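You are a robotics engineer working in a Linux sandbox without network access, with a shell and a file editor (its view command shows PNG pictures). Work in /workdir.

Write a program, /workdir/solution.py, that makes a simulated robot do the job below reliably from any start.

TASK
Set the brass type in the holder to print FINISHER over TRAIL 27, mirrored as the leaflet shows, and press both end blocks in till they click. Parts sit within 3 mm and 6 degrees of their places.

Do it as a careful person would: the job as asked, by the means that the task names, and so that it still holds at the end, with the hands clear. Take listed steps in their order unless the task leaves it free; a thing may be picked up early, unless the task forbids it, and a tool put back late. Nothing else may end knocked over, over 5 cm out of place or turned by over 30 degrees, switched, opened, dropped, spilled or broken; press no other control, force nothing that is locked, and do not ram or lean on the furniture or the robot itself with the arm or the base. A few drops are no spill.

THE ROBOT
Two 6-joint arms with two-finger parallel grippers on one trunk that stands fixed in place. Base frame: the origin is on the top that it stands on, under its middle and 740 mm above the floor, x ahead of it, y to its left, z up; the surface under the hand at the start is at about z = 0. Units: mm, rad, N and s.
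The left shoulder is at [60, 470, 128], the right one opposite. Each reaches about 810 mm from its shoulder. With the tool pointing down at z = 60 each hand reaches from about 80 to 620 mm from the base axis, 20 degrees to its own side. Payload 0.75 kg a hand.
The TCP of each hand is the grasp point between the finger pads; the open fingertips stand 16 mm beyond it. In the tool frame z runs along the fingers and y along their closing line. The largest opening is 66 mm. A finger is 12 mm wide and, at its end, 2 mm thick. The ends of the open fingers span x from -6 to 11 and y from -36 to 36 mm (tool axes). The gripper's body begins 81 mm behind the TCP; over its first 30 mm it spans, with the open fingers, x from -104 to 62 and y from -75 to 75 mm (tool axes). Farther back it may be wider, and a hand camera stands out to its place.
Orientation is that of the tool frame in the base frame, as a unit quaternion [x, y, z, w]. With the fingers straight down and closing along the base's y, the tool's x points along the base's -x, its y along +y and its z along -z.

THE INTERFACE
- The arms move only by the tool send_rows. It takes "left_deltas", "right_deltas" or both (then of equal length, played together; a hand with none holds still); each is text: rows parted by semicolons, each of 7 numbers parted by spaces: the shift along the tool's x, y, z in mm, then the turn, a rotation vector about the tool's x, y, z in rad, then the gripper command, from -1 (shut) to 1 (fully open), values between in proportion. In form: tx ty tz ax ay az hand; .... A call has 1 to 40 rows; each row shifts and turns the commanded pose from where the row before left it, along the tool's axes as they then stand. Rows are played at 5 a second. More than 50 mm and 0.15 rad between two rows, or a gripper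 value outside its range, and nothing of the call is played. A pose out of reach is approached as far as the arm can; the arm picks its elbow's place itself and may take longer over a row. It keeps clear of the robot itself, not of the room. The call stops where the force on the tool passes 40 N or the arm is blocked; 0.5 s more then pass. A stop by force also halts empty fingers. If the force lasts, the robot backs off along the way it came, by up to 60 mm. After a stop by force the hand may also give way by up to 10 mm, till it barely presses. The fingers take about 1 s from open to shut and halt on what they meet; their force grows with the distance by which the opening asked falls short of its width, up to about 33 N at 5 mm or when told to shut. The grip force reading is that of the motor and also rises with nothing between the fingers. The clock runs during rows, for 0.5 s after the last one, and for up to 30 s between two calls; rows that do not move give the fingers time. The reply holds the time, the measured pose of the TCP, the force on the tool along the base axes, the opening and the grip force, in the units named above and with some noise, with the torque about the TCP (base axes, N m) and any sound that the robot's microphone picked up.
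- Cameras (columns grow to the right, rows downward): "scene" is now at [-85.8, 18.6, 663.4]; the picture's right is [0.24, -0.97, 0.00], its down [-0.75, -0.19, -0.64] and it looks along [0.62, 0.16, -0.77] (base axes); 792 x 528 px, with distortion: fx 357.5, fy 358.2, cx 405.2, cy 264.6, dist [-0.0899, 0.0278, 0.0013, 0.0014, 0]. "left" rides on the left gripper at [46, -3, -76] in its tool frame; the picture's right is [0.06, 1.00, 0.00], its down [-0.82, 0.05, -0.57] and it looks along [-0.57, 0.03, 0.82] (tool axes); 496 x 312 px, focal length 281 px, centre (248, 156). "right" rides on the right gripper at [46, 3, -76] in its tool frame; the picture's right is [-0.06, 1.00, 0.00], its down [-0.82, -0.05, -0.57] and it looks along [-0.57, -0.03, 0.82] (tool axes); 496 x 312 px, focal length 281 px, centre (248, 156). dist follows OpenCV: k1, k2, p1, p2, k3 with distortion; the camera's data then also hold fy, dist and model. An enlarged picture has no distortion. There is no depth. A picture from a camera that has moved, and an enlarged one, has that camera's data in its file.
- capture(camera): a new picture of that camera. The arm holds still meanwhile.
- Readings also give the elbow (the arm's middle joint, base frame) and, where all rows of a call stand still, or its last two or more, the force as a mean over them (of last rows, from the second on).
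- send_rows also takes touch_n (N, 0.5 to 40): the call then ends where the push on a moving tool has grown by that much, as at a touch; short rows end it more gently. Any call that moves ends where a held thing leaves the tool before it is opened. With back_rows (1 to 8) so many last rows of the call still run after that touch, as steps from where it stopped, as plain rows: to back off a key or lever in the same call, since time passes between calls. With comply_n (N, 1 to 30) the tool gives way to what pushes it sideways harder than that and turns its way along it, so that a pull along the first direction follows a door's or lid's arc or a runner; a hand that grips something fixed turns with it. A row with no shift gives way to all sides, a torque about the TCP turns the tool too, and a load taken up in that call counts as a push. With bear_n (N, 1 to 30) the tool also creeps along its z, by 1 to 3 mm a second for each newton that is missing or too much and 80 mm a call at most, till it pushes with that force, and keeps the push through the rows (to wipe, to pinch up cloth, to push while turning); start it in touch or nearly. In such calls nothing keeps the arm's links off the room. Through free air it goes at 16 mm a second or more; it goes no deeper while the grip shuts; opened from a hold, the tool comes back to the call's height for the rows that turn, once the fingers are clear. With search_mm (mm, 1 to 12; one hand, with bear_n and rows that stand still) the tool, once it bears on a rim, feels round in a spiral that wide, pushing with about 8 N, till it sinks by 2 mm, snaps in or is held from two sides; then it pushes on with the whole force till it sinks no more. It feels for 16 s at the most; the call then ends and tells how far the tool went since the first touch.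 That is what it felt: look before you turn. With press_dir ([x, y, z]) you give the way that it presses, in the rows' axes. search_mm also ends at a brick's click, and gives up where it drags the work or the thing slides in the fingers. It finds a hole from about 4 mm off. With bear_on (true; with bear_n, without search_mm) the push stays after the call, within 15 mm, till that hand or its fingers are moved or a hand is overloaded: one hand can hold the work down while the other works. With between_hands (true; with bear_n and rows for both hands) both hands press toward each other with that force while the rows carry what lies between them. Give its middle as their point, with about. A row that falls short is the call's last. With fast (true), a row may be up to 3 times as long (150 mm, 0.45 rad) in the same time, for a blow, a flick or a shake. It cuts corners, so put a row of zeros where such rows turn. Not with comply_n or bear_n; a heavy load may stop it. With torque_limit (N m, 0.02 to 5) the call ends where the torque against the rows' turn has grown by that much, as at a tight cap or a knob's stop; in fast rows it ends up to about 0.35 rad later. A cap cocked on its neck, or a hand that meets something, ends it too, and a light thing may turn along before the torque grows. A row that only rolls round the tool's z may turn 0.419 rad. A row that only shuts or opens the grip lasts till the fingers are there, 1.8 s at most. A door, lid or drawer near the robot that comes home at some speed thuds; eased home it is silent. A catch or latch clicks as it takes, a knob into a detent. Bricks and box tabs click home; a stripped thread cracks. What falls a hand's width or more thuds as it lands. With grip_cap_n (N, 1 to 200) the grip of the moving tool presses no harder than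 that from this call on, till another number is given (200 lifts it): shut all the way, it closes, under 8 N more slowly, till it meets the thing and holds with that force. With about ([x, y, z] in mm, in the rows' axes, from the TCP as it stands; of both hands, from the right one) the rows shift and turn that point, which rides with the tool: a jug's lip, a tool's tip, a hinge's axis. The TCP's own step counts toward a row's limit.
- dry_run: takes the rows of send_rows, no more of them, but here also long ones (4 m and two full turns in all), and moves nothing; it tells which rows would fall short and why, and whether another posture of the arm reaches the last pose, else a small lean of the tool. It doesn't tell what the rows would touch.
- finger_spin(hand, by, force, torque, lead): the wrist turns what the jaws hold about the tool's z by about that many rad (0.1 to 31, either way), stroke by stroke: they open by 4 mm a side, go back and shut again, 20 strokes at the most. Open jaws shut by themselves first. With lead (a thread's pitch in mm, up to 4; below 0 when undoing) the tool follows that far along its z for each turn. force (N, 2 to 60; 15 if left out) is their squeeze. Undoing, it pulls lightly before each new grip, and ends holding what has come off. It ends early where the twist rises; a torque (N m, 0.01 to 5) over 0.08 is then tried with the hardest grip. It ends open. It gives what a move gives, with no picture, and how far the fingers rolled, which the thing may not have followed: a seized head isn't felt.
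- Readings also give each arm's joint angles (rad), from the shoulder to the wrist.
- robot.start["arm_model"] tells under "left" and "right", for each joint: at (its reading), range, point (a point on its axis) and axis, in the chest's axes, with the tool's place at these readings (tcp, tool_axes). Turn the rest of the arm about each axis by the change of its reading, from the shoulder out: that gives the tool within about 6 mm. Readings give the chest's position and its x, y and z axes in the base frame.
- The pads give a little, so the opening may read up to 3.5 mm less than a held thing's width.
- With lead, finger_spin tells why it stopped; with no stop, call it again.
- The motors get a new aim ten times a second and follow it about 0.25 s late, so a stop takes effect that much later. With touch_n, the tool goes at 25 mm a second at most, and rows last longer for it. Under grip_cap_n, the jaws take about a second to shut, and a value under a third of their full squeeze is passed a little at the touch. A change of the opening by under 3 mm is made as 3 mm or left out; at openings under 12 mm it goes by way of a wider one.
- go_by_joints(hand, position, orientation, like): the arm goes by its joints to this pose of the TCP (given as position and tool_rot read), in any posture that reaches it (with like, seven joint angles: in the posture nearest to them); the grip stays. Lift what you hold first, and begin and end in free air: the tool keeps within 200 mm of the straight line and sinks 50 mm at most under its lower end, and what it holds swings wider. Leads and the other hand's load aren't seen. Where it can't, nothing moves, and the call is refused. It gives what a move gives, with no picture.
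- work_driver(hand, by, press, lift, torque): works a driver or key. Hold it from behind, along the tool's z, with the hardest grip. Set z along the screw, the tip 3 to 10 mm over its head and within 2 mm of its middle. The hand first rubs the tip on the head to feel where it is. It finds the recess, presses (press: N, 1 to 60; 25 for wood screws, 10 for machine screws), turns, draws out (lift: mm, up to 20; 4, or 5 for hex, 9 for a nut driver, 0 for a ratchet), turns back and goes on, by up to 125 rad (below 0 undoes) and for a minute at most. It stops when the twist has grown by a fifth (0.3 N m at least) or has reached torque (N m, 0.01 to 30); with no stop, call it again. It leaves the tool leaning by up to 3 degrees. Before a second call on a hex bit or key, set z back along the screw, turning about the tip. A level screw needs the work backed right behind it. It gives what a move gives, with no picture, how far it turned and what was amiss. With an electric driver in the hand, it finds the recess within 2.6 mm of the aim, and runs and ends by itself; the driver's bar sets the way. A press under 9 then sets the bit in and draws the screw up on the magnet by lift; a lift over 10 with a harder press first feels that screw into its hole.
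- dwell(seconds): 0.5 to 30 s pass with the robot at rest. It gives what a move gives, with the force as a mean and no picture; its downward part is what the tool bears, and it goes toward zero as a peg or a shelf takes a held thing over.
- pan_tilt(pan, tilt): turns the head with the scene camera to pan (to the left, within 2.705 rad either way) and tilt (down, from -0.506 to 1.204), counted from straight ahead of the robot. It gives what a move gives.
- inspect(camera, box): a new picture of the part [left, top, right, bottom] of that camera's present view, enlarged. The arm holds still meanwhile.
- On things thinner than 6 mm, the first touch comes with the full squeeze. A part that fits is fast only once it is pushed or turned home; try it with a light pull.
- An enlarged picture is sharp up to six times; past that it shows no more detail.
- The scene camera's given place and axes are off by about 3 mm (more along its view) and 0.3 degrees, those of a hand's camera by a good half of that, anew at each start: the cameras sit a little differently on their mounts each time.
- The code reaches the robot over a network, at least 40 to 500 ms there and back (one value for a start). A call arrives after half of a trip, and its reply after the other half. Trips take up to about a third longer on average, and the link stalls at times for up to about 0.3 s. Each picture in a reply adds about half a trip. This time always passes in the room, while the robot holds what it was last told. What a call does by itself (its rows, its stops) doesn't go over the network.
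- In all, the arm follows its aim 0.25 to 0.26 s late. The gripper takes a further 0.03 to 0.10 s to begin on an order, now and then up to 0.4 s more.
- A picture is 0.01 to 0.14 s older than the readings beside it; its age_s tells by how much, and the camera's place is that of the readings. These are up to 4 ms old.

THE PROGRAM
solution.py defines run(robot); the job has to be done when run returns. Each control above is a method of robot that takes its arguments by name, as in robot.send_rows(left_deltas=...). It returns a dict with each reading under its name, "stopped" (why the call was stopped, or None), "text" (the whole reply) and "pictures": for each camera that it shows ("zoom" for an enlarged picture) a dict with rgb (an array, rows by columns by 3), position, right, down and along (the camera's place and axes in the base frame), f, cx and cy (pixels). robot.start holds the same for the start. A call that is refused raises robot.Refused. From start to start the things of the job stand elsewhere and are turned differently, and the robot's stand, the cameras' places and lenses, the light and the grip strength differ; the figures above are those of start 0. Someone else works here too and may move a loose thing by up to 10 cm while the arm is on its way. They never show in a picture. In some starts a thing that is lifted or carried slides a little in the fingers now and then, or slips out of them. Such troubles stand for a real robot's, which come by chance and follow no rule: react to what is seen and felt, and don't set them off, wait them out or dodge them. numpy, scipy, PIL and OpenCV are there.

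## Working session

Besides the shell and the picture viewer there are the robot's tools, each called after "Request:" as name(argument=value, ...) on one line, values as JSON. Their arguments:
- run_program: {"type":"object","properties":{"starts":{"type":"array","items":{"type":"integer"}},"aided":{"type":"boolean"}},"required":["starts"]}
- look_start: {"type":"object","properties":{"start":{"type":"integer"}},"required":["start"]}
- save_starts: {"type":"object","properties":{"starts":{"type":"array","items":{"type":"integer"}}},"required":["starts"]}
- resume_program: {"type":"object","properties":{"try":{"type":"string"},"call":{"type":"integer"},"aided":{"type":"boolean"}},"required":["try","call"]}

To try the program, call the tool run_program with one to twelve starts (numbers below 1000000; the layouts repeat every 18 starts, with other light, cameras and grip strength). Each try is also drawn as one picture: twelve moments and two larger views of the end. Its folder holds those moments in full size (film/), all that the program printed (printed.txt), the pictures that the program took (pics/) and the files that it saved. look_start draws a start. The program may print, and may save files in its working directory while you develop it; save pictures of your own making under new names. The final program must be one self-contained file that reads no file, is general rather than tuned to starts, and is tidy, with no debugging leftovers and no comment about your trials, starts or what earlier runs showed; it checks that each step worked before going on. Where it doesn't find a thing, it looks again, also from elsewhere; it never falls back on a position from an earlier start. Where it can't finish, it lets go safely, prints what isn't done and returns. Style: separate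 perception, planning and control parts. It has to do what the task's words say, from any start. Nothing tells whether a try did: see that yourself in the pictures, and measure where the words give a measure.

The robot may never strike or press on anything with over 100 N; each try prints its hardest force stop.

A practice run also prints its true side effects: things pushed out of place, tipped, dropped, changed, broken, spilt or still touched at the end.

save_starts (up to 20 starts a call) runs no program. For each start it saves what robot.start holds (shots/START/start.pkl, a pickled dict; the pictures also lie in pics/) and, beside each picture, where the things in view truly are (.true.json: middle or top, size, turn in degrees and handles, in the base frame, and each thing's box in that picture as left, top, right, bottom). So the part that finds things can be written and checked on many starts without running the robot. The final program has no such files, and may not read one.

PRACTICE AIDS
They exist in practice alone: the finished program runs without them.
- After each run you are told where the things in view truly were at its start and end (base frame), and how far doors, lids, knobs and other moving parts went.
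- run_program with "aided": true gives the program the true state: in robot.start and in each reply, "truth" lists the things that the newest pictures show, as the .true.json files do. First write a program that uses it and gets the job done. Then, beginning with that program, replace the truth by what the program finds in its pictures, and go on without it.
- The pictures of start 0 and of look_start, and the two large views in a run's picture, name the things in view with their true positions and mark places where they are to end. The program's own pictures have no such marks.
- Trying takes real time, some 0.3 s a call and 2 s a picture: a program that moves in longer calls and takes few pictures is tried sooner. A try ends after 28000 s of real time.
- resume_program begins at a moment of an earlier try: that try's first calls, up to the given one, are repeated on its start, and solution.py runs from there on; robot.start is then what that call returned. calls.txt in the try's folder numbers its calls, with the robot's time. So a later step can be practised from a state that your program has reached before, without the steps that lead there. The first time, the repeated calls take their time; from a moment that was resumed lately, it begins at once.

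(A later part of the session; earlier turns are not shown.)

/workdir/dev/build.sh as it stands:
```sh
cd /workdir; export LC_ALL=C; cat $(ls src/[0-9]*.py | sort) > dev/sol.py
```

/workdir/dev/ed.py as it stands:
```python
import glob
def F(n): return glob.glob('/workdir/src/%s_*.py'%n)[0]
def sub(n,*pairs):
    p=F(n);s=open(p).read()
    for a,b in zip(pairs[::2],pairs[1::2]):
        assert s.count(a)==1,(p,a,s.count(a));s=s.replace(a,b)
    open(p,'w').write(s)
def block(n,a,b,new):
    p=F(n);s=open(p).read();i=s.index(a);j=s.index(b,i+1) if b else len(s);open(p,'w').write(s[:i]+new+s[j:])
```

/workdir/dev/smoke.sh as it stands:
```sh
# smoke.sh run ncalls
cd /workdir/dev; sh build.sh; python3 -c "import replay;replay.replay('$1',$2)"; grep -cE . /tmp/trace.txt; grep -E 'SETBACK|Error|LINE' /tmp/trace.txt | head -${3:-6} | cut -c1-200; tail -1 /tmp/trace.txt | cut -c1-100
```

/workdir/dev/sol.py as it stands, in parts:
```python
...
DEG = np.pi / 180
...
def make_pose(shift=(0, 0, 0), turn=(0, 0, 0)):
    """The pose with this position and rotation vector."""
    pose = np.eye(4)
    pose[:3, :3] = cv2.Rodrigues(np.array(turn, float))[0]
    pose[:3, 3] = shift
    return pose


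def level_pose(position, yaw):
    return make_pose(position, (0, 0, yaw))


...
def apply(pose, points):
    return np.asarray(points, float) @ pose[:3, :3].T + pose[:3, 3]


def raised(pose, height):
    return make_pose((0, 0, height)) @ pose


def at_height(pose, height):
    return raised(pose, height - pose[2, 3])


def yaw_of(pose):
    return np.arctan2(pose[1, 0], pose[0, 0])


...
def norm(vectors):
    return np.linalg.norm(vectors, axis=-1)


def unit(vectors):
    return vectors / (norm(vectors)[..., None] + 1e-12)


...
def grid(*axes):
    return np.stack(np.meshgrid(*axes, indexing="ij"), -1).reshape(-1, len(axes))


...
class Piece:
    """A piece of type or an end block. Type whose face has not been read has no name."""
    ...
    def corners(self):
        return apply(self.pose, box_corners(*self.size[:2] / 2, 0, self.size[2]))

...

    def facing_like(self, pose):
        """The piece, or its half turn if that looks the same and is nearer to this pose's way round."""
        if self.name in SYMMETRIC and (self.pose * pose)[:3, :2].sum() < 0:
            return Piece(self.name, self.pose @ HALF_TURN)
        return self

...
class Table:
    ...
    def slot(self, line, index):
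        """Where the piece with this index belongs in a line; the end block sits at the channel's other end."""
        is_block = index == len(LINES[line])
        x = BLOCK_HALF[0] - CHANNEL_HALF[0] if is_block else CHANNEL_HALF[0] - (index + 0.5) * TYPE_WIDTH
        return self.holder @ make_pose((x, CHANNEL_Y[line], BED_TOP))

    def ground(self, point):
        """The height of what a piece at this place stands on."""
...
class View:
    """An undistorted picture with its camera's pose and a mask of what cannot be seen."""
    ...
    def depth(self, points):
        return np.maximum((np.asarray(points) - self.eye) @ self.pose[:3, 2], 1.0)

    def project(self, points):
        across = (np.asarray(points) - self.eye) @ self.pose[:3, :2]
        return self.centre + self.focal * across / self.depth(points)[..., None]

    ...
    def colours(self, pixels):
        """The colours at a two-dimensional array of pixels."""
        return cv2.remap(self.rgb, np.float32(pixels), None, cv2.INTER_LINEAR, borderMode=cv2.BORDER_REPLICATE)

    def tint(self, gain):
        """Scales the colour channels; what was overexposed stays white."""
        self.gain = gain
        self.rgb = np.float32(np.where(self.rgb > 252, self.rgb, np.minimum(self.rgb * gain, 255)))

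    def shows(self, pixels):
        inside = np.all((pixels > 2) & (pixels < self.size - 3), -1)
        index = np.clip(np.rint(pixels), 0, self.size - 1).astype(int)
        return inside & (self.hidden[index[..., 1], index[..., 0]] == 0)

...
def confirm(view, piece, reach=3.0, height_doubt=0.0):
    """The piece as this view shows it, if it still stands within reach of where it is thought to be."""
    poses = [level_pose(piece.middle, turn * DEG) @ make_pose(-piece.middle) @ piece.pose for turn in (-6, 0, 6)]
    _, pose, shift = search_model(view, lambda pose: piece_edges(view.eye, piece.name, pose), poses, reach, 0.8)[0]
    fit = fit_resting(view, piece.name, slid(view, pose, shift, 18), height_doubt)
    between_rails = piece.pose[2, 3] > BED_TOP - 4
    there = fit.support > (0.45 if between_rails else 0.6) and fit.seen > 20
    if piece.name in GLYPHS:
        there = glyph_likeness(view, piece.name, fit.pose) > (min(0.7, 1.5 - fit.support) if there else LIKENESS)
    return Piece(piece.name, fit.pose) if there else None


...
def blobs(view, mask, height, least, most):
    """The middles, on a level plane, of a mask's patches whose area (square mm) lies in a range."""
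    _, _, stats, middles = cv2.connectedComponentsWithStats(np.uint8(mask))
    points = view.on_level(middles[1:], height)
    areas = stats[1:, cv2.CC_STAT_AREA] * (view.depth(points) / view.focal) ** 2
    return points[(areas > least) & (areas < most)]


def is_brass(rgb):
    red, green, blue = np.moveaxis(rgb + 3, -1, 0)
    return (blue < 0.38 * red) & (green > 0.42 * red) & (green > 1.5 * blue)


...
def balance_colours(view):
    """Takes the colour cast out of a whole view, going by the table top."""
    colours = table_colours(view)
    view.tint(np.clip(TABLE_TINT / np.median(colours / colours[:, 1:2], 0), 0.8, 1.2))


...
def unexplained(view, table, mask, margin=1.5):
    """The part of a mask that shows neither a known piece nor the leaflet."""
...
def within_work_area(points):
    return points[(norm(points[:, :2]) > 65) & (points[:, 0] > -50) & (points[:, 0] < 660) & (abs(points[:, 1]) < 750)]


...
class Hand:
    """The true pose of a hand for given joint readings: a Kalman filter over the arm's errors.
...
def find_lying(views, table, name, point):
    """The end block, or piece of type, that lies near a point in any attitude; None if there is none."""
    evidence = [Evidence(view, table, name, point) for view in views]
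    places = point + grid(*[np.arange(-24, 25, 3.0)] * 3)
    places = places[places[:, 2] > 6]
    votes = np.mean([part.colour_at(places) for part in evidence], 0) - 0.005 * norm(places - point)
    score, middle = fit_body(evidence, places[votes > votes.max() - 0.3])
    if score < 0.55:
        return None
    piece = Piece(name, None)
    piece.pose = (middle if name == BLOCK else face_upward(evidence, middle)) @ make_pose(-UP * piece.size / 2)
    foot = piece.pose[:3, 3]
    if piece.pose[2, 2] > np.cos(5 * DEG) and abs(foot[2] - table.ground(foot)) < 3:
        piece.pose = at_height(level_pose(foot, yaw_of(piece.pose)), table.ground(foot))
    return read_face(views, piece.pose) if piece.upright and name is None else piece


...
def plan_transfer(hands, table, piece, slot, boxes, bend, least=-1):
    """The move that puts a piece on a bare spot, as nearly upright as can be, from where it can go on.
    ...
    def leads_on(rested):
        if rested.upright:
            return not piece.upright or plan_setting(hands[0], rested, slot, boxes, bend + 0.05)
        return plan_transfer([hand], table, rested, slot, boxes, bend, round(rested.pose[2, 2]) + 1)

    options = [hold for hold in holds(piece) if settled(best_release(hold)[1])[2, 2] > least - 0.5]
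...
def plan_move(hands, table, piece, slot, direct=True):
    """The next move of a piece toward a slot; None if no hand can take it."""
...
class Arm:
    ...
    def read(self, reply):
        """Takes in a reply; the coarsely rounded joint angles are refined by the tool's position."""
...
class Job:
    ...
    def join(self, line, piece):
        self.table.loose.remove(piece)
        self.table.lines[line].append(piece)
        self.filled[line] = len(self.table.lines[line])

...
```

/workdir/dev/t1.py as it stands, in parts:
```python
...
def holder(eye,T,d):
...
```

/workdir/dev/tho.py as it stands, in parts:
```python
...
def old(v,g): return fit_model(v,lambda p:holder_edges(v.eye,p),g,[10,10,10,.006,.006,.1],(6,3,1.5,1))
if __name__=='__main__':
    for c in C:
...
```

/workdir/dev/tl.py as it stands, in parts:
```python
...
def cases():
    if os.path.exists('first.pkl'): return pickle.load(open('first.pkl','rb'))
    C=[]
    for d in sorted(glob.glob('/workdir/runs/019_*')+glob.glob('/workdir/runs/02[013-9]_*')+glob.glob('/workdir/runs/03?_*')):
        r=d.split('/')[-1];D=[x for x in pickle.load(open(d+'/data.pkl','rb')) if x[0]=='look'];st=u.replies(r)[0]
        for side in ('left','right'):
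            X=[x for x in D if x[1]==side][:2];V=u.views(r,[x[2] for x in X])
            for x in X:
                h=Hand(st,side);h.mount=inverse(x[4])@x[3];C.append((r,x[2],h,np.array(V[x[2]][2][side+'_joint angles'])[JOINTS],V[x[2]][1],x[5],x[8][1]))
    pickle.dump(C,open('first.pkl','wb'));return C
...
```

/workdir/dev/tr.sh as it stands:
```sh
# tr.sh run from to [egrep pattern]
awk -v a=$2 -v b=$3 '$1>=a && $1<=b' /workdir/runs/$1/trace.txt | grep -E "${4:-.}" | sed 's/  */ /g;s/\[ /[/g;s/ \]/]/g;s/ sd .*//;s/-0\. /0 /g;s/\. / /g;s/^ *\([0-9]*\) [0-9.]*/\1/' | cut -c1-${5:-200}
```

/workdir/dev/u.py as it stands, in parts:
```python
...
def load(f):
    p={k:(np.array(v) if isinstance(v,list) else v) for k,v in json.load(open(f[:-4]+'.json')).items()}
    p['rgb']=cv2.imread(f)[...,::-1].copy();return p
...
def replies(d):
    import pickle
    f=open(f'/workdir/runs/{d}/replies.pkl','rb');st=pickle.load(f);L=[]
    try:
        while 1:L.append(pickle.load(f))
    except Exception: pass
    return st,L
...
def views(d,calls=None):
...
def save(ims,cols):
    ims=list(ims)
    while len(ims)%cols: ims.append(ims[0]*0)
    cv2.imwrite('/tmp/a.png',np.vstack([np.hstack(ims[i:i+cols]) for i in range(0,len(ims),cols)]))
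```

```bash
cd /workdir/dev; cat > /tmp/t3.py <<'EOF'
import sys;sys.path.insert(0,'/workdir/dev')
import sol,pickle,glob,u
from sol import *
np.set_printoptions(precision=2,suppress=True,linewidth=200)
st=pickle.load(open('/workdir/runs/023_start23/replies.pkl','rb'));H=[Hand(st,s) for s in ('left','right')]
for n in (683,726,767,807,845):
    V,t,name,pt=pickle.load(open(f'/workdir/runs/023_start23/fallen{n}.pkl','rb'));vs=[]
    for d in V: v=View.__new__(View);v.__dict__=d;v.rgb=np.float32(v.rgb);vs.append(v)
    p=find_lying(vs,t,name,pt);print(n,p.middle,p.corners[:,2].min(),p.pose[:3,2],t.holder[:2,3])
    for dz in (0,-p.corners[:,2].min()):
        q=Piece(None,raised(p.pose,dz));t.loose.append(q);m=plan_move(H,t,q,t.slot(0,0),False);t.loose.remove(q)
        print('  ',m.side,m.goal[:3,3],m.goal[:3,2],[round(np.arcsin((x@m.grip)[2,0])/DEG) for x in (q.pose,m.goal)])
EOF
python3 /tmp/t3.py
```

```text
683 [168.55 -30.29   6.21] -1.5425850091735542 [-0.1   0.99 -0.02] [281.18  69.28]
   right [ 319.98 -149.5     7.5 ] [ 0. -1.  0.] [1, 0]
   right [ 319.98 -149.5     7.5 ] [ 0. -1.  0.] [1, 0]
726 [180.23 120.12   5.47] -2.298079885047186 [ 0.71 -0.7  -0.02] [281.18  69.28]
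   left [179.98 150.5    7.5 ] [ 0. -1.  0.] [1, 0]
   left [179.98 150.5    7.5 ] [ 0. -1.  0.] [1, 0]
767 [178.96 139.1    5.39] -2.373653253788233 [ 0.   -1.   -0.01] [281.18  69.28]
   left [179.99 123.59   2.57] [ 0.   -0.34  0.94] [41, -30]
   left [179.99 123.59   2.57] [ 0.   -0.34  0.94] [41, -30]
807 [180.31 120.1    5.57] -2.1024831291371013 [ 0.   -1.   -0.01] [281.18  69.28]
   left [179.98 150.5    7.5 ] [ 0. -1. -0.] [0, 0]
   right [160.01  -3.59   2.57] [-0.    0.34  0.94] [-40, 30]
845 [178.88 140.54   5.54] -2.2459618623888273 [ 0.01 -1.   -0.02] [281.18  69.28]
   left [179.98 170.5    7.5 ] [ 0. -1. -0.] [-1, 0]
   right [160.01  -3.59   2.57] [-0.    0.34  0.94] [-41, 30]
```

```bash
cd /workdir/dev; cat > /tmp/e.py <<'EOF'
from ed import *
sub('5b','''        piece.pose = at_height(level_pose(foot, yaw_of(piece.pose)), table.ground(foot))
    return read_face''','''        piece.pose = at_height(level_pose(foot, yaw_of(piece.pose)), table.ground(foot))
    piece.pose = raised(piece.pose, max(-piece.corners[:, 2].min(), 0))
    return read_face''')
sub(1,'''    def facing_like(self, pose):''','''    def nudged(self, turn, shift=(0, 0, 0)):
        """The piece turned about the upright through its middle, and shifted."""
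        return Piece(self.name, level_pose(self.middle + shift, turn) @ make_pose(-self.middle) @ self.pose)

    def facing_like(self, pose):''')
sub(3,'''    poses = [level_pose(piece.middle, turn * DEG) @ make_pose(-piece.middle) @ piece.pose for turn in (-6, 0, 6)]
''','''    poses = [piece.nudged(turn * DEG).pose for turn in (-6, 0, 6)]
''')
sub(6,'''        return plan_transfer([hand], table, rested, slot, boxes, bend, round(rested.pose[2, 2]) + 1)
''','''        inward = unit((hand.chain.shoulder - rested.middle) * (1, 1, 0))
        return all(plan_transfer([hand], table, rested.nudged(error * DEG, error * inward), slot, boxes, bend,
                                 round(rested.pose[2, 2]) + 1) for error in (-5, 5))
''')
EOF
python3 -c "exec(open('/tmp/e.py').read())"; sh build.sh; time python3 /tmp/t3.py; sh smoke.sh 019_start9 100
```

```text
683 [168.55 -30.29   7.76] 0.0 [-0.1   0.99 -0.02] [281.18  69.28]
   right [ 319.98 -149.5     7.5 ] [ 0. -1.  0.] [1, 0]
   right [ 319.98 -149.5     7.5 ] [ 0. -1.  0.] [1, 0]
726 [180.23 120.12   7.77] 0.0 [ 0.71 -0.7  -0.02] [281.18  69.28]
   left [179.98 150.5    7.5 ] [ 0. -1.  0.] [1, 0]
   left [179.98 150.5    7.5 ] [ 0. -1.  0.] [1, 0]
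767 [178.96 139.1    7.77] 0.0 [ 0.   -1.   -0.01] [281.18  69.28]
   left [179.99 123.59   2.57] [ 0.   -0.34  0.94] [41, -30]
   left [179.99 123.59   2.57] [ 0.   -0.34  0.94] [41, -30]
807 [180.31 120.1    7.67] 0.0 [ 0.   -1.   -0.01] [281.18  69.28]
   right [160.01  -3.59   2.57] [-0.    0.34  0.94] [-40, 30]
   right [160.01  -3.59   2.57] [-0.    0.34  0.94] [-40, 30]
845 [178.88 140.54   7.79] 0.0 [ 0.01 -1.   -0.02] [281.18  69.28]
   right [160.01  -3.59   2.57] [-0.    0.34  0.94] [-41, 30]
   right [160.01  -3.59   2.57] [-0.    0.34  0.94] [-41, 30]
diverged 61 send_rows inspect
60
  60    0.0   glide r [ 245.1 -102.2   34.8] miss [-1.8  0.6  1.7 -0.5  1.5  0.1] F7
real	0m17.621s
user	0m17.293s
sys	0m1.061s
```

Request:
run_program(starts=[18,19,20,21,25,26])

```text
start 18: the program ran to its end; ended at 1482 s after 927 calls; force stops 0; side effects: none; picture: runs/024_start18/film.png
truly, at the start (base frame, mm): letter f type middle [255.0, -38.0, 18.0], turned -72.0 degrees; letter i type middle [406.0, 462.0, 18.0], turned -92.0 degrees; letter n type middle [354.0, 419.0, 18.0], turned -92.0 degrees; letter i type middle [221.0, -96.0, 18.0], turned -72.0 degrees; letter s type middle [316.0, -65.0, 18.0], turned -72.0 degrees; letter h type middle [454.0, 415.0, 18.0], turned -92.0 degrees; letter e type middle [283.0, -123.0, 18.0], turned -72.0 degrees; letter r type middle [402.0, 372.0, 18.0], turned -92.0 degrees; letter t type middle [353.0, 374.0, 18.0], turned -92.0 degrees; letter r type middle [302.0, -22.0, 18.0], turned -72.0 degrees; letter a type middle [456.0, 460.0, 18.0], turned -92.0 degrees; letter i type middle [235.0, -139.0, 18.0], turned -72.0 degrees; letter l type middle [404.0, 417.0, 18.0], turned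 -92.0 degrees; blank space type middle [269.0, -80.0, 17.0], turned -72.0 degrees; figure two type middle [452.0, 370.0, 18.0], turned -92.0 degrees; figure seven type middle [207.0, -53.0, 18.0], turned -72.0 degrees
truly, at the end (base frame, mm): letter f type middle [357.0, 107.0, 34.0], turned -90.0 degrees; letter i type middle [357.0, 152.0, 34.0], turned -90.0 degrees; letter n type middle [357.0, 137.0, 34.0], turned -90.0 degrees; letter i type middle [357.0, 122.0, 34.0], turned -90.0 degrees; letter s type middle [357.0, 167.0, 34.0], turned -90.0 degrees; letter h type middle [357.0, 182.0, 34.0], turned -90.0 degrees; letter e type middle [357.0, 197.0, 34.0], turned -90.0 degrees; letter r type middle [357.0, 213.0, 34.0], turned -90.0 degrees; letter t type middle [303.0, 107.0, 34.0], turned -90.0 degrees; letter r type middle [303.0, 122.0, 34.0], turned -90.0 degrees; letter a type middle [303.0, 137.0, 34.0], turned -90.0 degrees; letter i type middle [303.0, 152.0, 34.0], turned -90.0 degrees; letter l type middle [303.0, 167.0, 34.0], turned -90.0 degrees; blank space type middle [303.0, 182.0, 33.0], turned -90.0 degrees; figure two type middle [303.0, 197.0, 34.0], turned -90.0 degrees; figure seven type middle [303.0, 212.0, 34.0], turned -90.0 degrees
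Both lines are set and both end blocks h

start 19: the program ran to its end; ended at 1322 s after 828 calls; force stops 0; side effects: none; picture: runs/024_start19/film.png
truly, at the start (base frame, mm): letter f type middle [397.0, -57.0, 18.0], turned -81.0 degrees; letter i type middle [357.0, 396.0, 18.0], turned -75.0 degrees; letter n type middle [321.0, 339.0, 18.0], turned -75.0 degrees; letter i type middle [355.0, -110.0, 18.0], turned -81.0 degrees; letter s type middle [453.0, -94.0, 18.0], turned -81.0 degrees; letter h type middle [417.0, 366.0, 18.0], turned -75.0 degrees; letter e type middle [411.0, -146.0, 18.0], turned -81.0 degrees; letter r type middle [381.0, 309.0, 18.0], turned -75.0 degrees; letter t type middle [333.0, 296.0, 18.0], turned -75.0 degrees; letter r type middle [446.0, -49.0, 18.0], turned -81.0 degrees; letter a type middle [405.0, 409.0, 18.0], turned -75.0 degrees; letter i type middle [362.0, -154.0, 18.0], turned -81.0 degrees; letter l type middle [369.0, 352.0, 18.0], turned -75.0 degrees; blank space type middle [404.0, -102.0, 17.0], turned -81.0 degrees; figure two type middle [429.0, 322.0, 18.0], turned -75.0 degrees; figure seven type middle [347.0, -65.0, 18.0], turned -81.0 degrees
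truly, at the end (base frame, mm): letter f type middle [357.0, 57.0, 34.0], turned -90.0 degrees; letter i type middle [303.0, 102.0, 34.0], turned -90.0 degrees; letter n type middle [357.0, 87.0, 34.0], turned -90.0 degrees; letter i type middle [357.0, 72.0, 34.0], turned -90.0 degrees; letter s type middle [357.0, 117.0, 34.0], turned -90.0 degrees; letter h type middle [357.0, 132.0, 34.0], turned -90.0 degrees; letter e type middle [357.0, 148.0, 34.0], turned -89.0 degrees; letter r type middle [357.0, 163.0, 34.0], turned -91.0 degrees; letter t type middle [303.0, 57.0, 34.0], turned -90.0 degrees; letter r type middle [303.0, 72.0, 34.0], turned -90.0 degrees; letter a type middle [303.0, 87.0, 34.0], turned -90.0 degrees; letter i type middle [357.0, 102.0, 34.0], turned -90.0 degrees; letter l type middle [303.0, 117.0, 34.0], turned -90.0 degrees; blank space type middle [303.0, 132.0, 33.0], turned -90.0 degrees; figure two type middle [303.0, 147.0, 34.0], turned -90.0 degrees; figure seven type middle [303.0, 162.0, 34.0], turned -90.0 degrees
Both lines are set and both end blocks h

start 20: the program ran to its end; ended at 2299 s after 1342 calls; force stops 0; side effects: none; picture: runs/024_start20/film.png
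truly, at the start (base frame, mm): letter f type middle [456.0, -57.0, 18.0], turned -108.0 degrees; letter i type middle [255.0, 392.0, 18.0], turned -55.0 degrees; letter n type middle [240.0, 326.0, 18.0], turned -55.0 degrees; letter i type middle [395.0, -85.0, 18.0], turned -108.0 degrees; letter s type middle [491.0, -115.0, 18.0], turned -108.0 degrees; letter h type middle [322.0, 384.0, 18.0], turned -55.0 degrees; letter e type middle [429.0, -143.0, 18.0], turned -108.0 degrees; letter r type middle [307.0, 318.0, 18.0], turned -55.0 degrees; letter t type middle [266.0, 289.0, 18.0], turned -55.0 degrees; letter r type middle [504.0, -72.0, 18.0], turned -108.0 degrees; letter a type middle [296.0, 420.0, 18.0], turned -55.0 degrees; letter i type middle [382.0, -128.0, 18.0], turned -108.0 degrees; letter l type middle [281.0, 355.0, 18.0], turned -55.0 degrees; blank space type middle [443.0, -100.0, 17.0], turned -108.0 degrees; figure two type middle [348.0, 347.0, 18.0], turned -55.0 degrees; figure seven type middle [409.0, -42.0, 18.0], turned -108.0 degrees
truly, at the end (base frame, mm): letter f type middle [407.0, 107.0, 34.0], turned -90.0 degrees; letter i type middle [353.0, 152.0, 34.0], turned -90.0 degrees; letter n type middle [407.0, 137.0, 34.0], turned -90.0 degrees; letter i type middle [407.0, 122.0, 34.0], turned -90.0 degrees; letter s type middle [407.0, 167.0, 34.0], turned -90.0 degrees; letter h type middle [407.0, 182.0, 34.0], turned -90.0 degrees; letter e type middle [407.0, 197.0, 34.0], turned -90.0 degrees; letter r type middle [407.0, 213.0, 34.0], turned -90.0 degrees; letter t type middle [353.0, 107.0, 34.0], turned -90.0 degrees; letter r type middle [353.0, 122.0, 34.0], turned -90.0 degrees; letter a type middle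 [353.0, 137.0, 34.0], turned -90.0 degrees; letter i type middle [407.0, 152.0, 34.0], turned -90.0 degrees; letter l type middle [353.0, 167.0, 34.0], turned -90.0 degrees; blank space type middle [353.0, 182.0, 33.0], turned -90.0 degrees; figure two type middle [353.0, 197.0, 34.0], turned -90.0 degrees; figure seven type middle [353.0, 212.0, 34.0], turned -90.0 degrees
Both lines are set and both end blocks h

start 21: the program ran to its end; ended at 1640 s after 1037 calls; force stops 0; side effects: none; picture: runs/024_start21/film.png
truly, at the start (base frame, mm): letter f type middle [472.0, -35.0, 18.0], turned -112.0 degrees; letter i type middle [369.0, 432.0, 18.0], turned -66.0 degrees; letter n type middle [342.0, 370.0, 18.0], turned -66.0 degrees; letter i type middle [409.0, -58.0, 18.0], turned -112.0 degrees; letter s type middle [502.0, -95.0, 18.0], turned -112.0 degrees; letter h type middle [433.0, 411.0, 18.0], turned -66.0 degrees; letter e type middle [439.0, -118.0, 18.0], turned -112.0 degrees; letter r type middle [406.0, 350.0, 18.0], turned -66.0 degrees; letter t type middle [360.0, 329.0, 18.0], turned -66.0 degrees; letter r type middle [519.0, -53.0, 18.0], turned -112.0 degrees; letter a type middle [414.0, 452.0, 18.0], turned -66.0 degrees; letter i type middle [392.0, -99.0, 18.0], turned -112.0 degrees; letter l type middle [387.0, 391.0, 18.0], turned -66.0 degrees; blank space type middle [455.0, -76.0, 17.0], turned -112.0 degrees; figure two type middle [451.0, 370.0, 18.0], turned -66.0 degrees; figure seven type middle [426.0, -16.0, 18.0], turned -112.0 degrees
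truly, at the end (base frame, mm): letter f type middle [407.0, 107.0, 34.0], turned -90.0 degrees; letter i type middle [353.0, 152.0, 34.0], turned -90.0 degrees; letter n type middle [407.0, 137.0, 34.0], turned -90.0 degrees; letter i type middle [407.0, 122.0, 34.0], turned -90.0 degrees; letter s type middle [407.0, 167.0, 34.0], turned -90.0 degrees; letter h type middle [407.0, 182.0, 34.0], turned -90.0 degrees; letter e type middle [407.0, 197.0, 34.0], turned -90.0 degrees; letter r type middle [407.0, 213.0, 34.0], turned -90.0 degrees; letter t type middle [353.0, 107.0, 34.0], turned -90.0 degrees; letter r type middle [353.0, 122.0, 34.0], turned -90.0 degrees; letter a type middle [353.0, 137.0, 34.0], turned -90.0 degrees; letter i type middle [407.0, 152.0, 34.0], turned -90.0 degrees; letter l type middle [353.0, 167.0, 34.0], turned -90.0 degrees; blank space type middle [353.0, 182.0, 33.0], turned -90.0 degrees; figure two type middle [353.0, 197.0, 34.0], turned -90.0 degrees; figure seven type middle [353.0, 212.0, 34.0], turned -90.0 degrees
Both lines are set and both end blocks h

start 25: the program ran to its end; ended at 3200 s after 1819 calls; force stops 0; side effects: none; picture: runs/024_start25/film.png
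truly, at the start (base frame, mm): letter f type middle [203.0, -120.0, 18.0], turned -93.0 degrees; letter i type middle [338.0, 376.0, 18.0], turned -116.0 degrees; letter n type middle [273.0, 358.0, 18.0], turned -116.0 degrees; letter i type middle [152.0, -163.0, 18.0], turned -93.0 degrees; letter s type middle [251.0, -167.0, 18.0], turned -93.0 degrees; letter h type middle [363.0, 313.0, 18.0], turned -116.0 degrees; letter e type middle [199.0, -210.0, 18.0], turned -93.0 degrees; letter r type middle [298.0, 295.0, 18.0], turned -116.0 degrees; letter t type middle [253.0, 317.0, 18.0], turned -116.0 degrees; letter r type middle [253.0, -123.0, 18.0], turned -93.0 degrees; letter a type middle [383.0, 354.0, 18.0], turned -116.0 degrees; letter i type middle [149.0, -208.0, 18.0], turned -93.0 degrees; letter l type middle [318.0, 335.0, 18.0], turned -116.0 degrees; blank space type middle [201.0, -165.0, 17.0], turned -93.0 degrees; figure two type middle [343.0, 273.0, 18.0], turned -116.0 degrees; figure seven type middle [154.0, -118.0, 18.0], turned -93.0 degrees
truly, at the end (base frame, mm): letter f type middle [307.0, 7.0, 34.0], turned -90.0 degrees; letter i type middle [253.0, 52.0, 34.0], turned -89.0 degrees; letter n type middle [307.0, 37.0, 34.0], turned -90.0 degrees; letter i type middle [307.0, 22.0, 34.0], turned -90.0 degrees; letter s type middle [307.0, 67.0, 34.0], turned -90.0 degrees; letter h type middle [307.0, 82.0, 34.0], turned -90.0 degrees; letter e type middle [307.0, 97.0, 34.0], turned -90.0 degrees; letter r type middle [307.0, 112.0, 34.0], turned -90.0 degrees; letter t type middle [253.0, 7.0, 34.0], turned -90.0 degrees; letter r type middle [253.0, 22.0, 34.0], turned -90.0 degrees; letter a type middle [253.0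, 37.0, 34.0], turned -90.0 degrees; letter i type middle [307.0, 52.0, 34.0], turned -90.0 degrees; letter l type middle [253.0, 68.0, 34.0], turned -90.0 degrees; blank space type middle [200.0, 242.0, 8.0], turned -90.0 degrees; figure two type middle [343.0, 273.0, 18.0], turned -116.0 degrees; figure seven type middle [154.0, -118.0, 18.0], turned -93.0 degrees
Not done: the end block of the line "FIN

start 26: the program ran to its end; ended at 1555 s after 932 calls; force stops 0; side effects: none; picture: runs/024_start26/film.png
truly, at the start (base frame, mm): letter f type middle [282.0, -14.0, 18.0], turned -109.0 degrees; letter i type middle [289.0, 480.0, 18.0], turned -79.0 degrees; letter n type middle [249.0, 426.0, 18.0], turned -79.0 degrees; letter i type middle [220.0, -40.0, 18.0], turned -109.0 degrees; letter s type middle [315.0, -73.0, 18.0], turned -109.0 degrees; letter h type middle [347.0, 445.0, 18.0], turned -79.0 degrees; letter e type middle [253.0, -99.0, 18.0], turned -109.0 degrees; letter r type middle [306.0, 391.0, 18.0], turned -79.0 degrees; letter t type middle [257.0, 382.0, 18.0], turned -79.0 degrees; letter r type middle [330.0, -30.0, 18.0], turned -109.0 degrees; letter a type middle [338.0, 489.0, 18.0], turned -79.0 degrees; letter i type middle [206.0, -83.0, 18.0], turned -109.0 degrees; letter l type middle [298.0, 436.0, 18.0], turned -79.0 degrees; blank space type middle [268.0, -56.0, 17.0], turned -109.0 degrees; figure two type middle [355.0, 401.0, 18.0], turned -79.0 degrees; figure seven type middle [235.0, 2.0, 18.0], turned -109.0 degrees
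truly, at the end (base frame, mm): letter f type middle [307.0, 107.0, 34.0], turned -90.0 degrees; letter i type middle [253.0, 152.0, 34.0], turned -90.0 degrees; letter n type middle [307.0, 137.0, 34.0], turned -90.0 degrees; letter i type middle [307.0, 122.0, 34.0], turned -90.0 degrees; letter s type middle [307.0, 167.0, 34.0], turned -90.0 degrees; letter h type middle [307.0, 182.0, 34.0], turned -90.0 degrees; letter e type middle [307.0, 197.0, 34.0], turned -90.0 degrees; letter r type middle [307.0, 212.0, 34.0], turned -90.0 degrees; letter t type middle [253.0, 107.0, 34.0], turned -90.0 degrees; letter r type middle [253.0, 122.0, 34.0], turned -90.0 degrees; letter a type middle [253.0, 137.0, 34.0], turned -90.0 degrees; letter i type middle [307.0, 152.0, 34.0], turned -90.0 degrees; letter l type middle [253.0, 167.0, 34.0], turned -90.0 degrees; blank space type middle [253.0, 182.0, 33.0], turned -90.0 degrees; figure two type middle [253.0, 197.0, 34.0], turned -90.0 degrees; figure seven type middle [253.0, 212.0, 34.0], turned -90.0 degrees
Both lines are set and both end blocks h
```

```bash
cd /workdir/dev; python3 ev.py 024_start25
```

```text
rF>180,-0,0 p0/-0; 
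51 slip F: 73:v5 1.09 ?@252,30,32 u-0.8,0.5,0 l?>170,140,8 p3/-30; 110:v4 1.08 ?@162,141,8 u-1,0,0 l?>180,116,3 p-42/30; 172:st F@180,117,10 lF>set p0/0; 
390 slip E: 416:st E@183,-1,10 lE>set p-0/0; 
424 slip E: 449:v4 1.06 ?@201,-2,10 u0,-1,0 r?>76,-120,3 p41/-30; 
459 a piece is not where it was: 486:v4 1.08 ?@146,-50,11 u0,0,-1 r?>173,7,17 p41/-30; 525:st E@178,2,10 lE>set p0/0; 
603 slip R: 625:v5 1.14 ?@243,-37,13 u0.7,0,-0.7 planT1.7s r?>173,7,8 p14/-30; 
641 slip ?: 666:v4 1.12 ?@199,70,8 u1,0,0 l?>180,170,8 p0/-0; 707:v4 1.13 ?@180,162,8 u1,0,0 l?>180,104,3 p40/-30; 750:st R@180,104,10 lR>set p0/0; 
783 slip A: 829:v2 0.53 
833 the A is not in sight: 882:v4 0.52 
886 the A is not in sight: 932:v2 0.52 
936 the A is not in sight: 964:v4 0.80 A@252,40,33 u0,0.3,1 lA>180,20,0 p0/-0; lA>set p-0/0; 
1082 slip _: 1108:v4 0.92 ?@181,2,11 u0,0,-1 l?>90,120,17 p-40/30; 1153:v4 1.06 ?@100,120,10 u0,1,0 l?>184,80,3 p-40/30; 1194:v4 0.89 ?@184,80,11 u0,0,-1 l?>220,230,14 p40/-30; 1253:v2 0.54 
1257 the blank is not in sight: 1279:v4 1.25 ?@219,240,8 u-1,0,0 l?>200,216,3 p-40/30; 1342:v4 0.89 ?@200,213,10 u0,0,-1 l?>220,230,14 p-40/30; 
1398 the blank is not in sight: 1421:v4 1.27 ?@220,221,8 u-1,0,0 l?>220,244,3 p40/-30; 1480:v4 0.98 ?@220,244,11 u0,0,-1 l?>200,250,14 p-40/30; 
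1537 the blank is not in sight: 1583:v2 0.55 
1587 the blank is not in sight: 1633:v2 0.56 ?@637,-318,15 u0.2,0.8,-0.5 r?>390,-140,10 p-14/-0; 
1636 a piece is not where it was: 
1680 the blank is not in sight: 
1723 the blank is not in sight: 
1766 the blank is not in sight: 1813:v2 0.55 
1817 the blank is not in sight:
```

```bash
cd /workdir/dev; cat > fv.py <<'EOF'
"fv.py RUN:call,call -> crops of the views of fallenN.pkl"
import sys,pickle,sol
from sol import *
def load(r,n):
    V,t,name,pt=pickle.load(open(f'/workdir/runs/{r}/fallen{n}.pkl','rb'));vs=[]
    for d in V: v=View.__new__(View);v.__dict__=d;v.rgb=np.float32(v.rgb);vs.append(v)
    return vs,t,name,pt
def crop(v,pt,mm=30,S=200):
    c=v.project(pt);h=mm*v.focal/v.depth(pt);k=S/2/h
    return cv2.warpAffine(np.uint8(v.rgb)[...,::-1],np.array([[k,0,S/2-k*c[0]],[0,k,S/2-k*c[1]]]),(S,S),flags=cv2.INTER_CUBIC)
if __name__=='__main__':
    rows=[]
    for a in sys.argv[1:]:
        r,ns=a.split(':')
        for n in ns.split(','):
            vs,t,name,pt=load(r,n);ims=[crop(v,pt) for v in vs];cv2.putText(ims[0],n,(2,14),0,.5,(0,0,255))
            rows.append(np.hstack(ims+[ims[0]*0]*(5-len(ims))))
    cv2.imwrite('/tmp/a.png',np.vstack(rows))
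EOF
python3 fv.py 024_start25:1108,1153,1194,1279,1342,1480; sh tr.sh 024_start25 1490 1640 'SURVEY|CIRCLE|SETBACK|FALLEN' 230
```

```text
1503 SURVEY [281.1 71.] leaf [550 -1.1 119.2] trays 2 bare 276 strays [] 6 '#'(376,134,116) '#'(384,-42,128) '2'(344,274,-117) '5'(294,399,-116) 'P'(249,-211,-93) '7'(154,-117,-93)
1537 SETBACK the blank is not in sight
1547 SURVEY [281.1 71.] leaf [553.6 -1.4 119.2] trays 2 bare 276 strays [] 6 '#'(376,134,116) '#'(384,-42,128) '2'(344,274,-117) '5'(294,399,-116) 'P'(249,-211,-93) '7'(154,-117,-93)
1577 CIRCLE right [634.5 -306.1 14.]
1583 FALLEN 2 0.55 None
1587 SETBACK the blank is not in sight
1597 SURVEY [281.1 71.] leaf [551.7 -0.5 119.2] trays 2 bare 275 strays [] 6 '#'(376,134,116) '#'(384,-42,128) '2'(344,274,-117) '5'(294,399,-116) 'P'(249,-211,-93) '7'(154,-117,-93)
1627 CIRCLE right [631.5 -310.3 14.]
1633 FALLEN 2 0.56 (None, [636.7, -317.9, 15.4], [0.24, 0.82, -0.52])
1636 SETBACK a piece is not where it was
```

View /tmp/a.png

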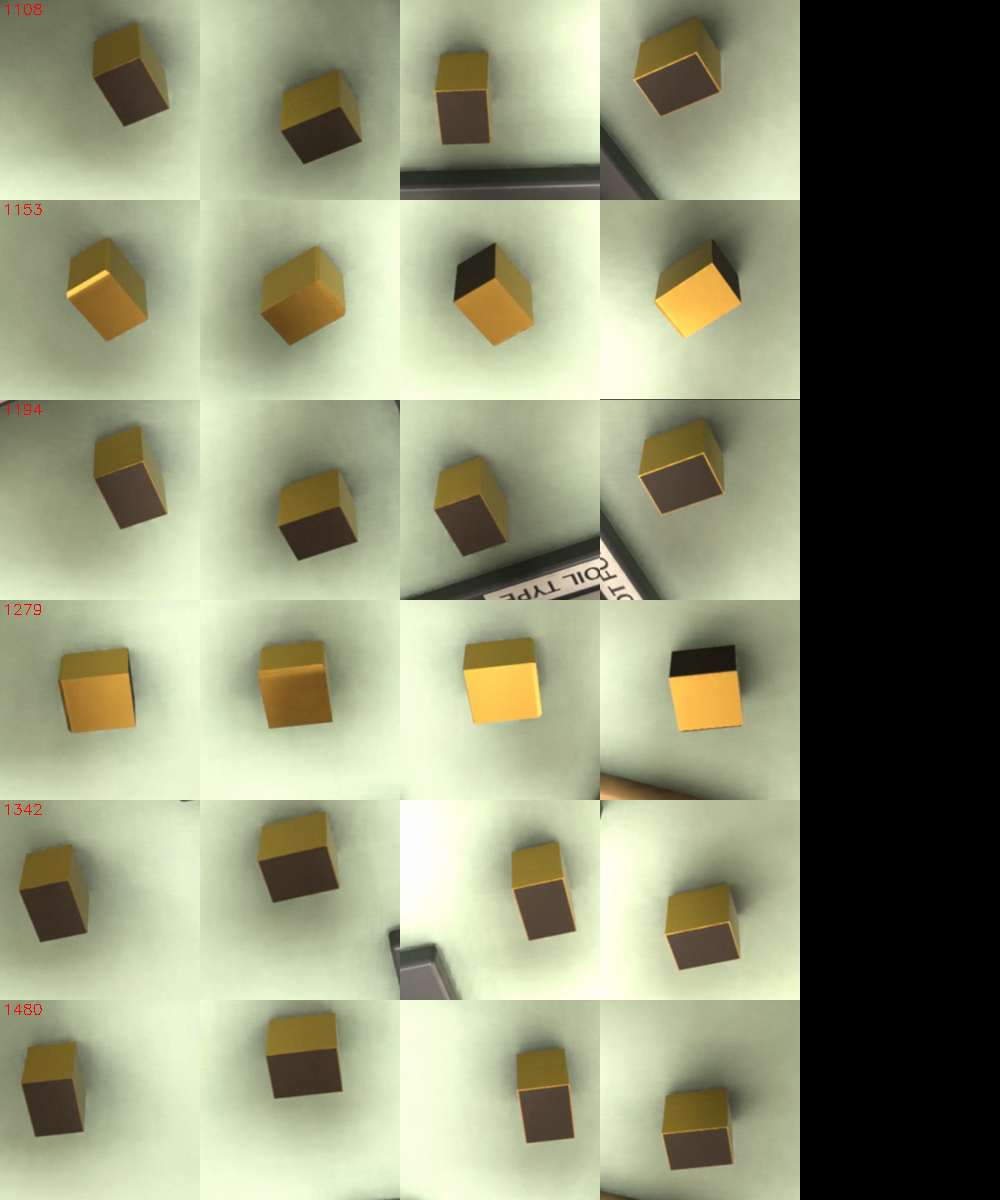

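```bash
cd /workdir/dev; cat pm.py; sh tr.sh 024_start25 1494 1537 'loc|glide' 100 | head -20; python3 pm.py 3 520 024_start25:1499,1500,1501,1502,1503,1505,1507,1509,1511
```

```text
"python3 pm.py cols width run:call,call ... [crop=l,t,r,b]"
import sys,u,cv2,numpy as np,os
cols,w=int(sys.argv[1]),int(sys.argv[2]);ims=[];crop=None
if os.path.exists('/tmp/a.png'): os.remove('/tmp/a.png')
for a in sys.argv[3:]:
    if a.startswith('crop='): crop=[int(x) for x in a[5:].split(',')];continue
    d,c=a.split(':');P=u.picfiles(d)
    for n in c.split(','):
        im=cv2.imread(P[int(n)])
        if crop: im=im[crop[1]:crop[3],crop[0]:crop[2]]
        im=cv2.resize(im,(w,ims[0].shape[0] if ims else w*im.shape[0]//im.shape[1]),interpolation=cv2.INTER_CUBIC);cv2.putText(im,d[4:]+':'+n,(3,14),0,.5,(0,255,255));ims.append(im)
while len(ims)%cols: ims.append(ims[0]*0)
cv2.imwrite('/tmp/a.png',np.vstack([np.hstack(ims[i:i+cols]) for i in range(0,len(ims),cols)]))
1495 glide l [200.3 272.8 68.] miss [0 -0.5 -1.4 -0.2 0.1 -0.2] F11
1496 glide l [300.1 539.8 200.] miss [-0.5 -1.3 0.8 0.2 0.1 0.1] F13
1504 glide l [98.3 253.1 160.] miss [1.2 0.3 1.5 0 -0.1 -0.] F11
1505 loc n175 s1.00 [-0.4 0.1 0.4 0 -0.1 -0.1]
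1506 glide l [126.1 95.6 160.] miss [0.8 -1.1 1.1 0 0 0.1] F16
1507 loc n229 s0.97 [0 -0.3 -0.1 0 0 0.2]
1508 glide l [215.7 314.2 160.] miss [0.7 -0.8 1 0.1 0 0.] F13
1509 loc n172 s0.99 [0.4 0 -0.8 -0.1 0.1 -0.1]
1510 glide l [328.8 201.1 160.] miss [-1.4 0.2 1.6 0.1 -0.1 -0.2] F16
1511 loc n196 s0.93 [0.2 -0.1 0.5 -0.1 0 -0.]
1512 glide l [276.8 431.6 160.] miss [0.5 -1.8 0.3 0.1 0.1 0.3] F12
1513 loc n88 s0.93 [0.1 -0.4 -0.6 0.1 0 0.1]
1514 glide l [434.3 403.8 160.] miss [-0.5 0.3 2.1 -0.2 0.2 -0.3] F16
1515 loc n7 s1.00 [0.3 0.1 0 0 -0.1 0.]
1516 glide l [259.5 562.8 160.] miss [-1.5 -1.4 0.4 0.1 0.2 0.2] F13
1517 loc n12 s1.00 [0.1 0.3 -0.1 0.1 0 0.1]
1518 glide l [404.5 630.4 160.] miss [0.4 0.6 -0.6 0 -0.1 -0.2] F16
1519 loc n0 s0.00 [0 0 0 0 0 0.]
1520 glide l [300.1 539.8 200.] miss [0.6 1.2 0.8 0 0.2 -0.3] F14
1522 glide r [98.3 -253.5 160.] miss [-0.3 -0.2 0.5 -0.2 -0.1 0.1] F11
```

View /tmp/a.png

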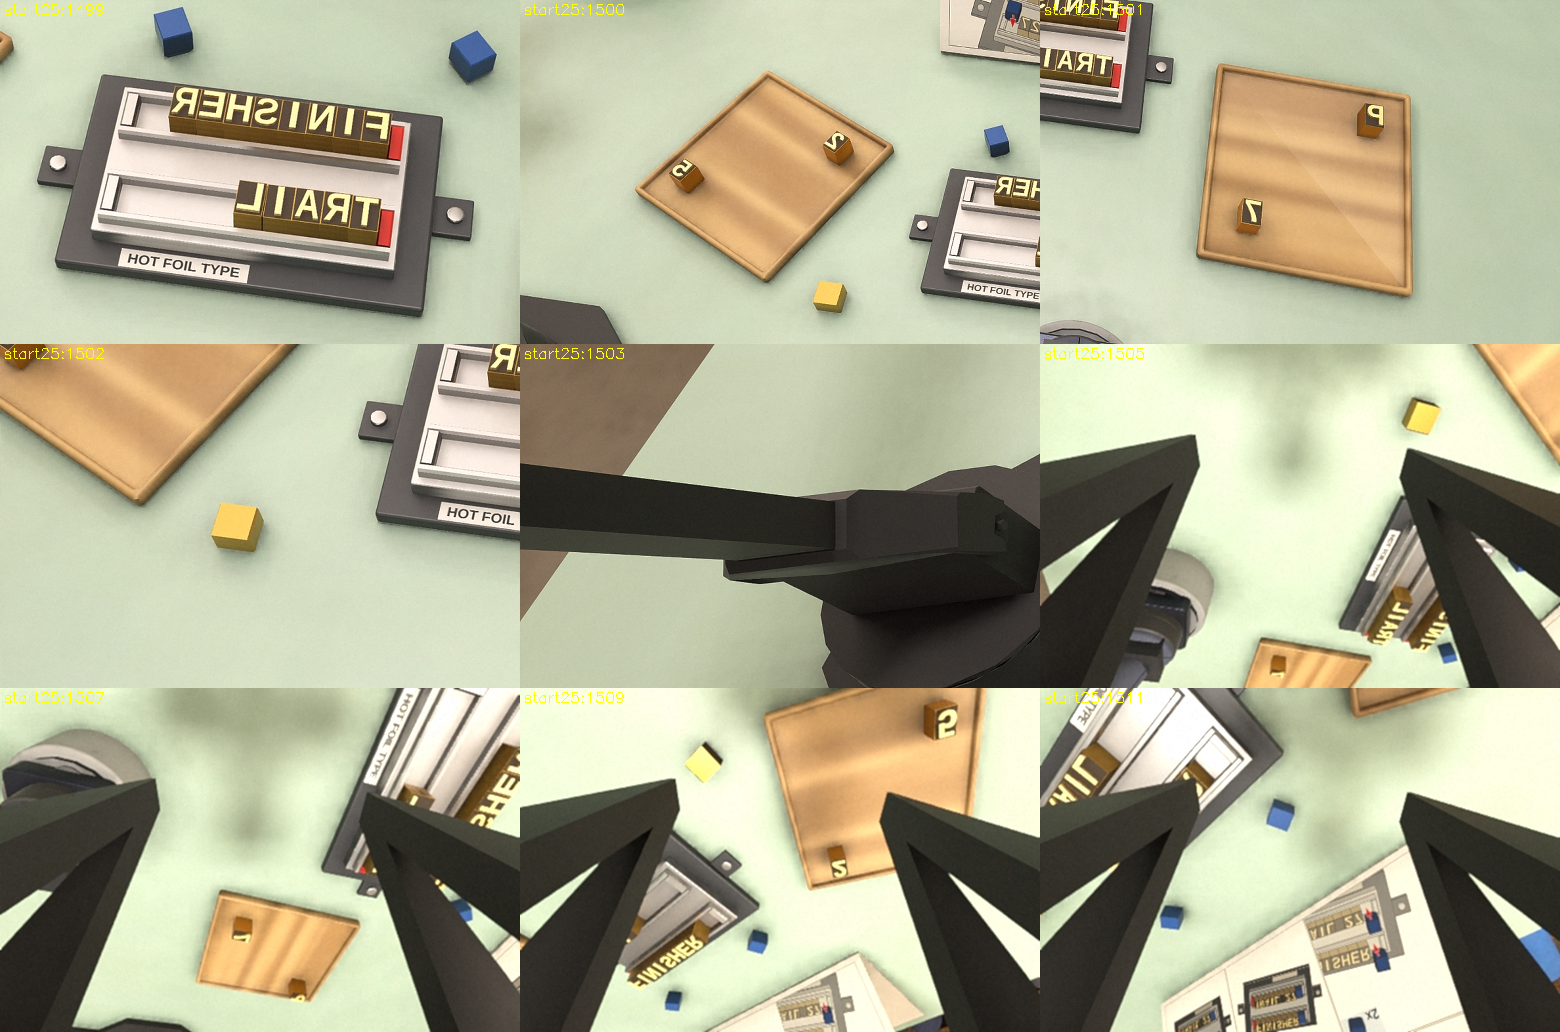

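```bash
cd /workdir/dev; cat > /tmp/t4.py <<'EOF'
import sys;sys.path.insert(0,'/workdir/dev')
import sol,pickle,glob,u,fv,os
from sol import *
R=[]
fu=sol.face_upward
def fu2(ev,m): R[-1].append(m);return fu(ev,m)
sol.face_upward=fu2
fb=sol.fit_body
def fb2(*a): r=fb(*a);R[-1].append(r[0]);return r
sol.fit_body=fb2
F=sorted(glob.glob('/workdir/runs/02[0134]*/fallen*.pkl'))[int(sys.argv[1])::2]
for f in F:
    r,n=f.split('/')[3],f.split('fallen')[1][:-4]
    vs,t,name,pt=fv.load(r,n)
    if name: continue
    R.append([r,n]);p=find_lying(vs,t,name,pt);R[-1].append(p)
pickle.dump(R,open('/tmp/mid%s.pkl'%sys.argv[1],'wb'))
EOF
(python3 /tmp/t4.py 0 & python3 /tmp/t4.py 1; wait)
cat > /tmp/t5.py <<'EOF'
import sys;sys.path.insert(0,'/workdir/dev')
import u,sol
from sol import *
V=u.views('024_start25',range(1497,1510))
w=View(V[1498][1]);balance_colours(w);print(w.gain)
for n,pts in ((1502,[(362,268),(358,302),(150,60),(215,232)]),):
    v=View(V[n][1]);v.tint(w.gain)
    for x,y in pts: r,g,b=v.rgb[y,x]+3;print(v.rgb[y,x],b/r,(g-b)/r)
for n,pts in ((1505,[(364,68),(460,30)]),(1509,[(175,70),(320,60)])):
    v=View(V[n][1]);balance_colours(v);print(v.gain)
    for x,y in pts: r,g,b=v.rgb[y,x]+3;print(v.rgb[y,x],b/r,(g-b)/r)
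EOF
python3 /tmp/t5.py
```

```text
[0.93 1.   0.99]
[254.99 214.43 104.6 ] 0.4170616 0.42572382
[120.52 111.78  50.53] 0.43340284 0.49585214
[194.53 162.56 110.9 ] 0.57664555 0.2615077
[142.24 118.35  71.21] 0.51092964 0.32453683
[0.9  1.   1.02]
[253.75 234.21 102.34] 0.4103005 0.5136057
[254.34 228.24 157.59] 0.6240649 0.27451226
[0.89 1.   1.02]
[254.39 253.9  152.72] 0.60498244 0.39312762
[203.41 175.33 119.86] 0.5952407 0.26874104
```

```bash
cd /workdir/dev; cat > /tmp/t6.py <<'EOF'
import sys;sys.path.insert(0,'/workdir/dev')
import u,sol,glob,fv
from sol import *
def new(rgb):
    red, green, blue = np.moveaxis(rgb + 3, -1, 0)
    return is_brass(rgb)|((green-blue>0.38*red)&(red>0.92*green))
ims=[];tot=0
for d in sorted(glob.glob('/workdir/runs/019_*')+glob.glob('/workdir/runs/02[0134]_*')):
    r=d.split('/')[-1];st,L=u.replies(r);L=[x for x in L if not isinstance(x[2],str)]
    calls=[i+1 for i,x in enumerate(L) if x[0]=='inspect' and x[1]['camera']=='scene']
    V=u.views(r,set(calls[:40]));c=0
    for n,(kw,p,_) in sorted(V.items()):
        v=View(p)
        if kw['box'][2]-kw['box'][0]>700: balance_colours(v);g=v.gain;continue
        v.tint(g);tot+=1
        A,B=(within_work_area(blobs(v,cv2.erode(np.uint8(f(v.rgb)),None),14,25,2500)) for f in (is_brass,new))
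        for b in B:
            if not len(A) or norm(A-b).min()>20:
                c+=1
                if c<4: im=fv.crop(v,b,30,100);cv2.putText(im,r[9:]+':%d'%n,(2,12),0,.4,(0,0,255));ims.append(im)
    print(r[9:],c,end='; ')
print(tot)
while len(ims)%10: ims.append(ims[0]*0)
cv2.imwrite('/tmp/a.png',np.vstack([np.hstack(ims[i:i+10]) for i in range(0,len(ims),10)]))
EOF
python3 /tmp/t6.py
cat > /tmp/t7.py <<'EOF'
import sys;sys.path.insert(0,'/workdir/dev')
import sol,pickle,glob,u,fv,os
from sol import *
R=sorted(sum((pickle.load(open('/tmp/mid%d.pkl'%i,'rb')) for i in (0,1)),[]),key=lambda r:(r[0],int(r[1])))
print(' '.join('%.2f'%s for s in sorted(r[2] for r in R)))
D=[]
for x in R:
    if len(x)<5: continue
    r,n,s,m,p=x;vs,t,name,pt=fv.load(r,n);rows=[]
    for v in vs:
        free=unexplained(v,t,v.hidden==0,0)
        for normal in [(0,0,1),(0,0,-1),(0,1,0),(0,-1,0)]:
            normal=np.array(normal,float)
            shares = grid(*[np.linspace(-0.8, 0.8, 12) if abs(part) < 0.5 else [part] for part in normal])
            points = apply(m, shares * Piece(None, None).size / 2);px=v.project(points);allc=v.colours(px[None])[0]
            px=np.int32(px[v.shows(px)]);px=px[free[px[:,1],px[:,0]]]
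            cos=unit(v.eye - points.mean(0)) @ m[:3, :3] @ normal
            if len(px)<48 or cos<.25: continue
            D.append((r,n,s,tuple(normal),(m[:3,:3]@normal)[2],cos,v.colours(px[None])[0],np.median(v.rgb[...,1]),allc,np.median(v.rgb.reshape(-1,3),0)))
pickle.dump(D,open('/tmp/faces.pkl','wb'));print(len(D))
EOF
python3 /tmp/t7.py
```

```text
11 3; 12 0; 13 0; 14 1; 15 0; 16 0; 17 0; 9 0; 1 4; 15 2; 16 3; 2 5; 16 8; 3 1; 4 12; 6 3; 7 0; 8 3; 22 4; 23 5; 24 5; 32 6; 33 1; 34 7; 18 6; 19 1; 20 8; 21 11; 25 7; 26 9; 875
0.23 0.35 0.39 0.40 0.41 0.52 0.54 0.55 0.55 0.56 0.57 0.57 0.59 0.59 0.67 0.69 0.74 0.75 0.75 0.77 0.78 0.79 0.80 0.80 0.80 0.85 0.85 0.86 0.87 0.87 0.88 0.88 0.89 0.89 0.92 0.92 0.92 0.93 0.93 0.94 0.94 0.95 0.95 0.95 0.96 0.97 0.97 0.97 0.97 0.98 0.98 0.98 0.98 0.99 0.99 0.99 0.99 0.99 1.00 1.00 1.00 1.00 1.01 1.01 1.01 1.02 1.02 1.02 1.02 1.02 1.04 1.04 1.04 1.05 1.05 1.05 1.05 1.05 1.05 1.05 1.06 1.06 1.06 1.06 1.06 1.06 1.07 1.07 1.07 1.07 1.07 1.07 1.08 1.08 1.08 1.09 1.09 1.09 1.09 1.09 1.09 1.09 1.09 1.10 1.10 1.10 1.10 1.11 1.11 1.11 1.11 1.11 1.12 1.12 1.12 1.13 1.13 1.13 1.13 1.14 1.14 1.14 1.14 1.14 1.14 1.14 1.15 1.15 1.15 1.15 1.15 1.16 1.16 1.18 1.19 1.19 1.20 1.20 1.23 1.24 1.25 1.27
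810
```

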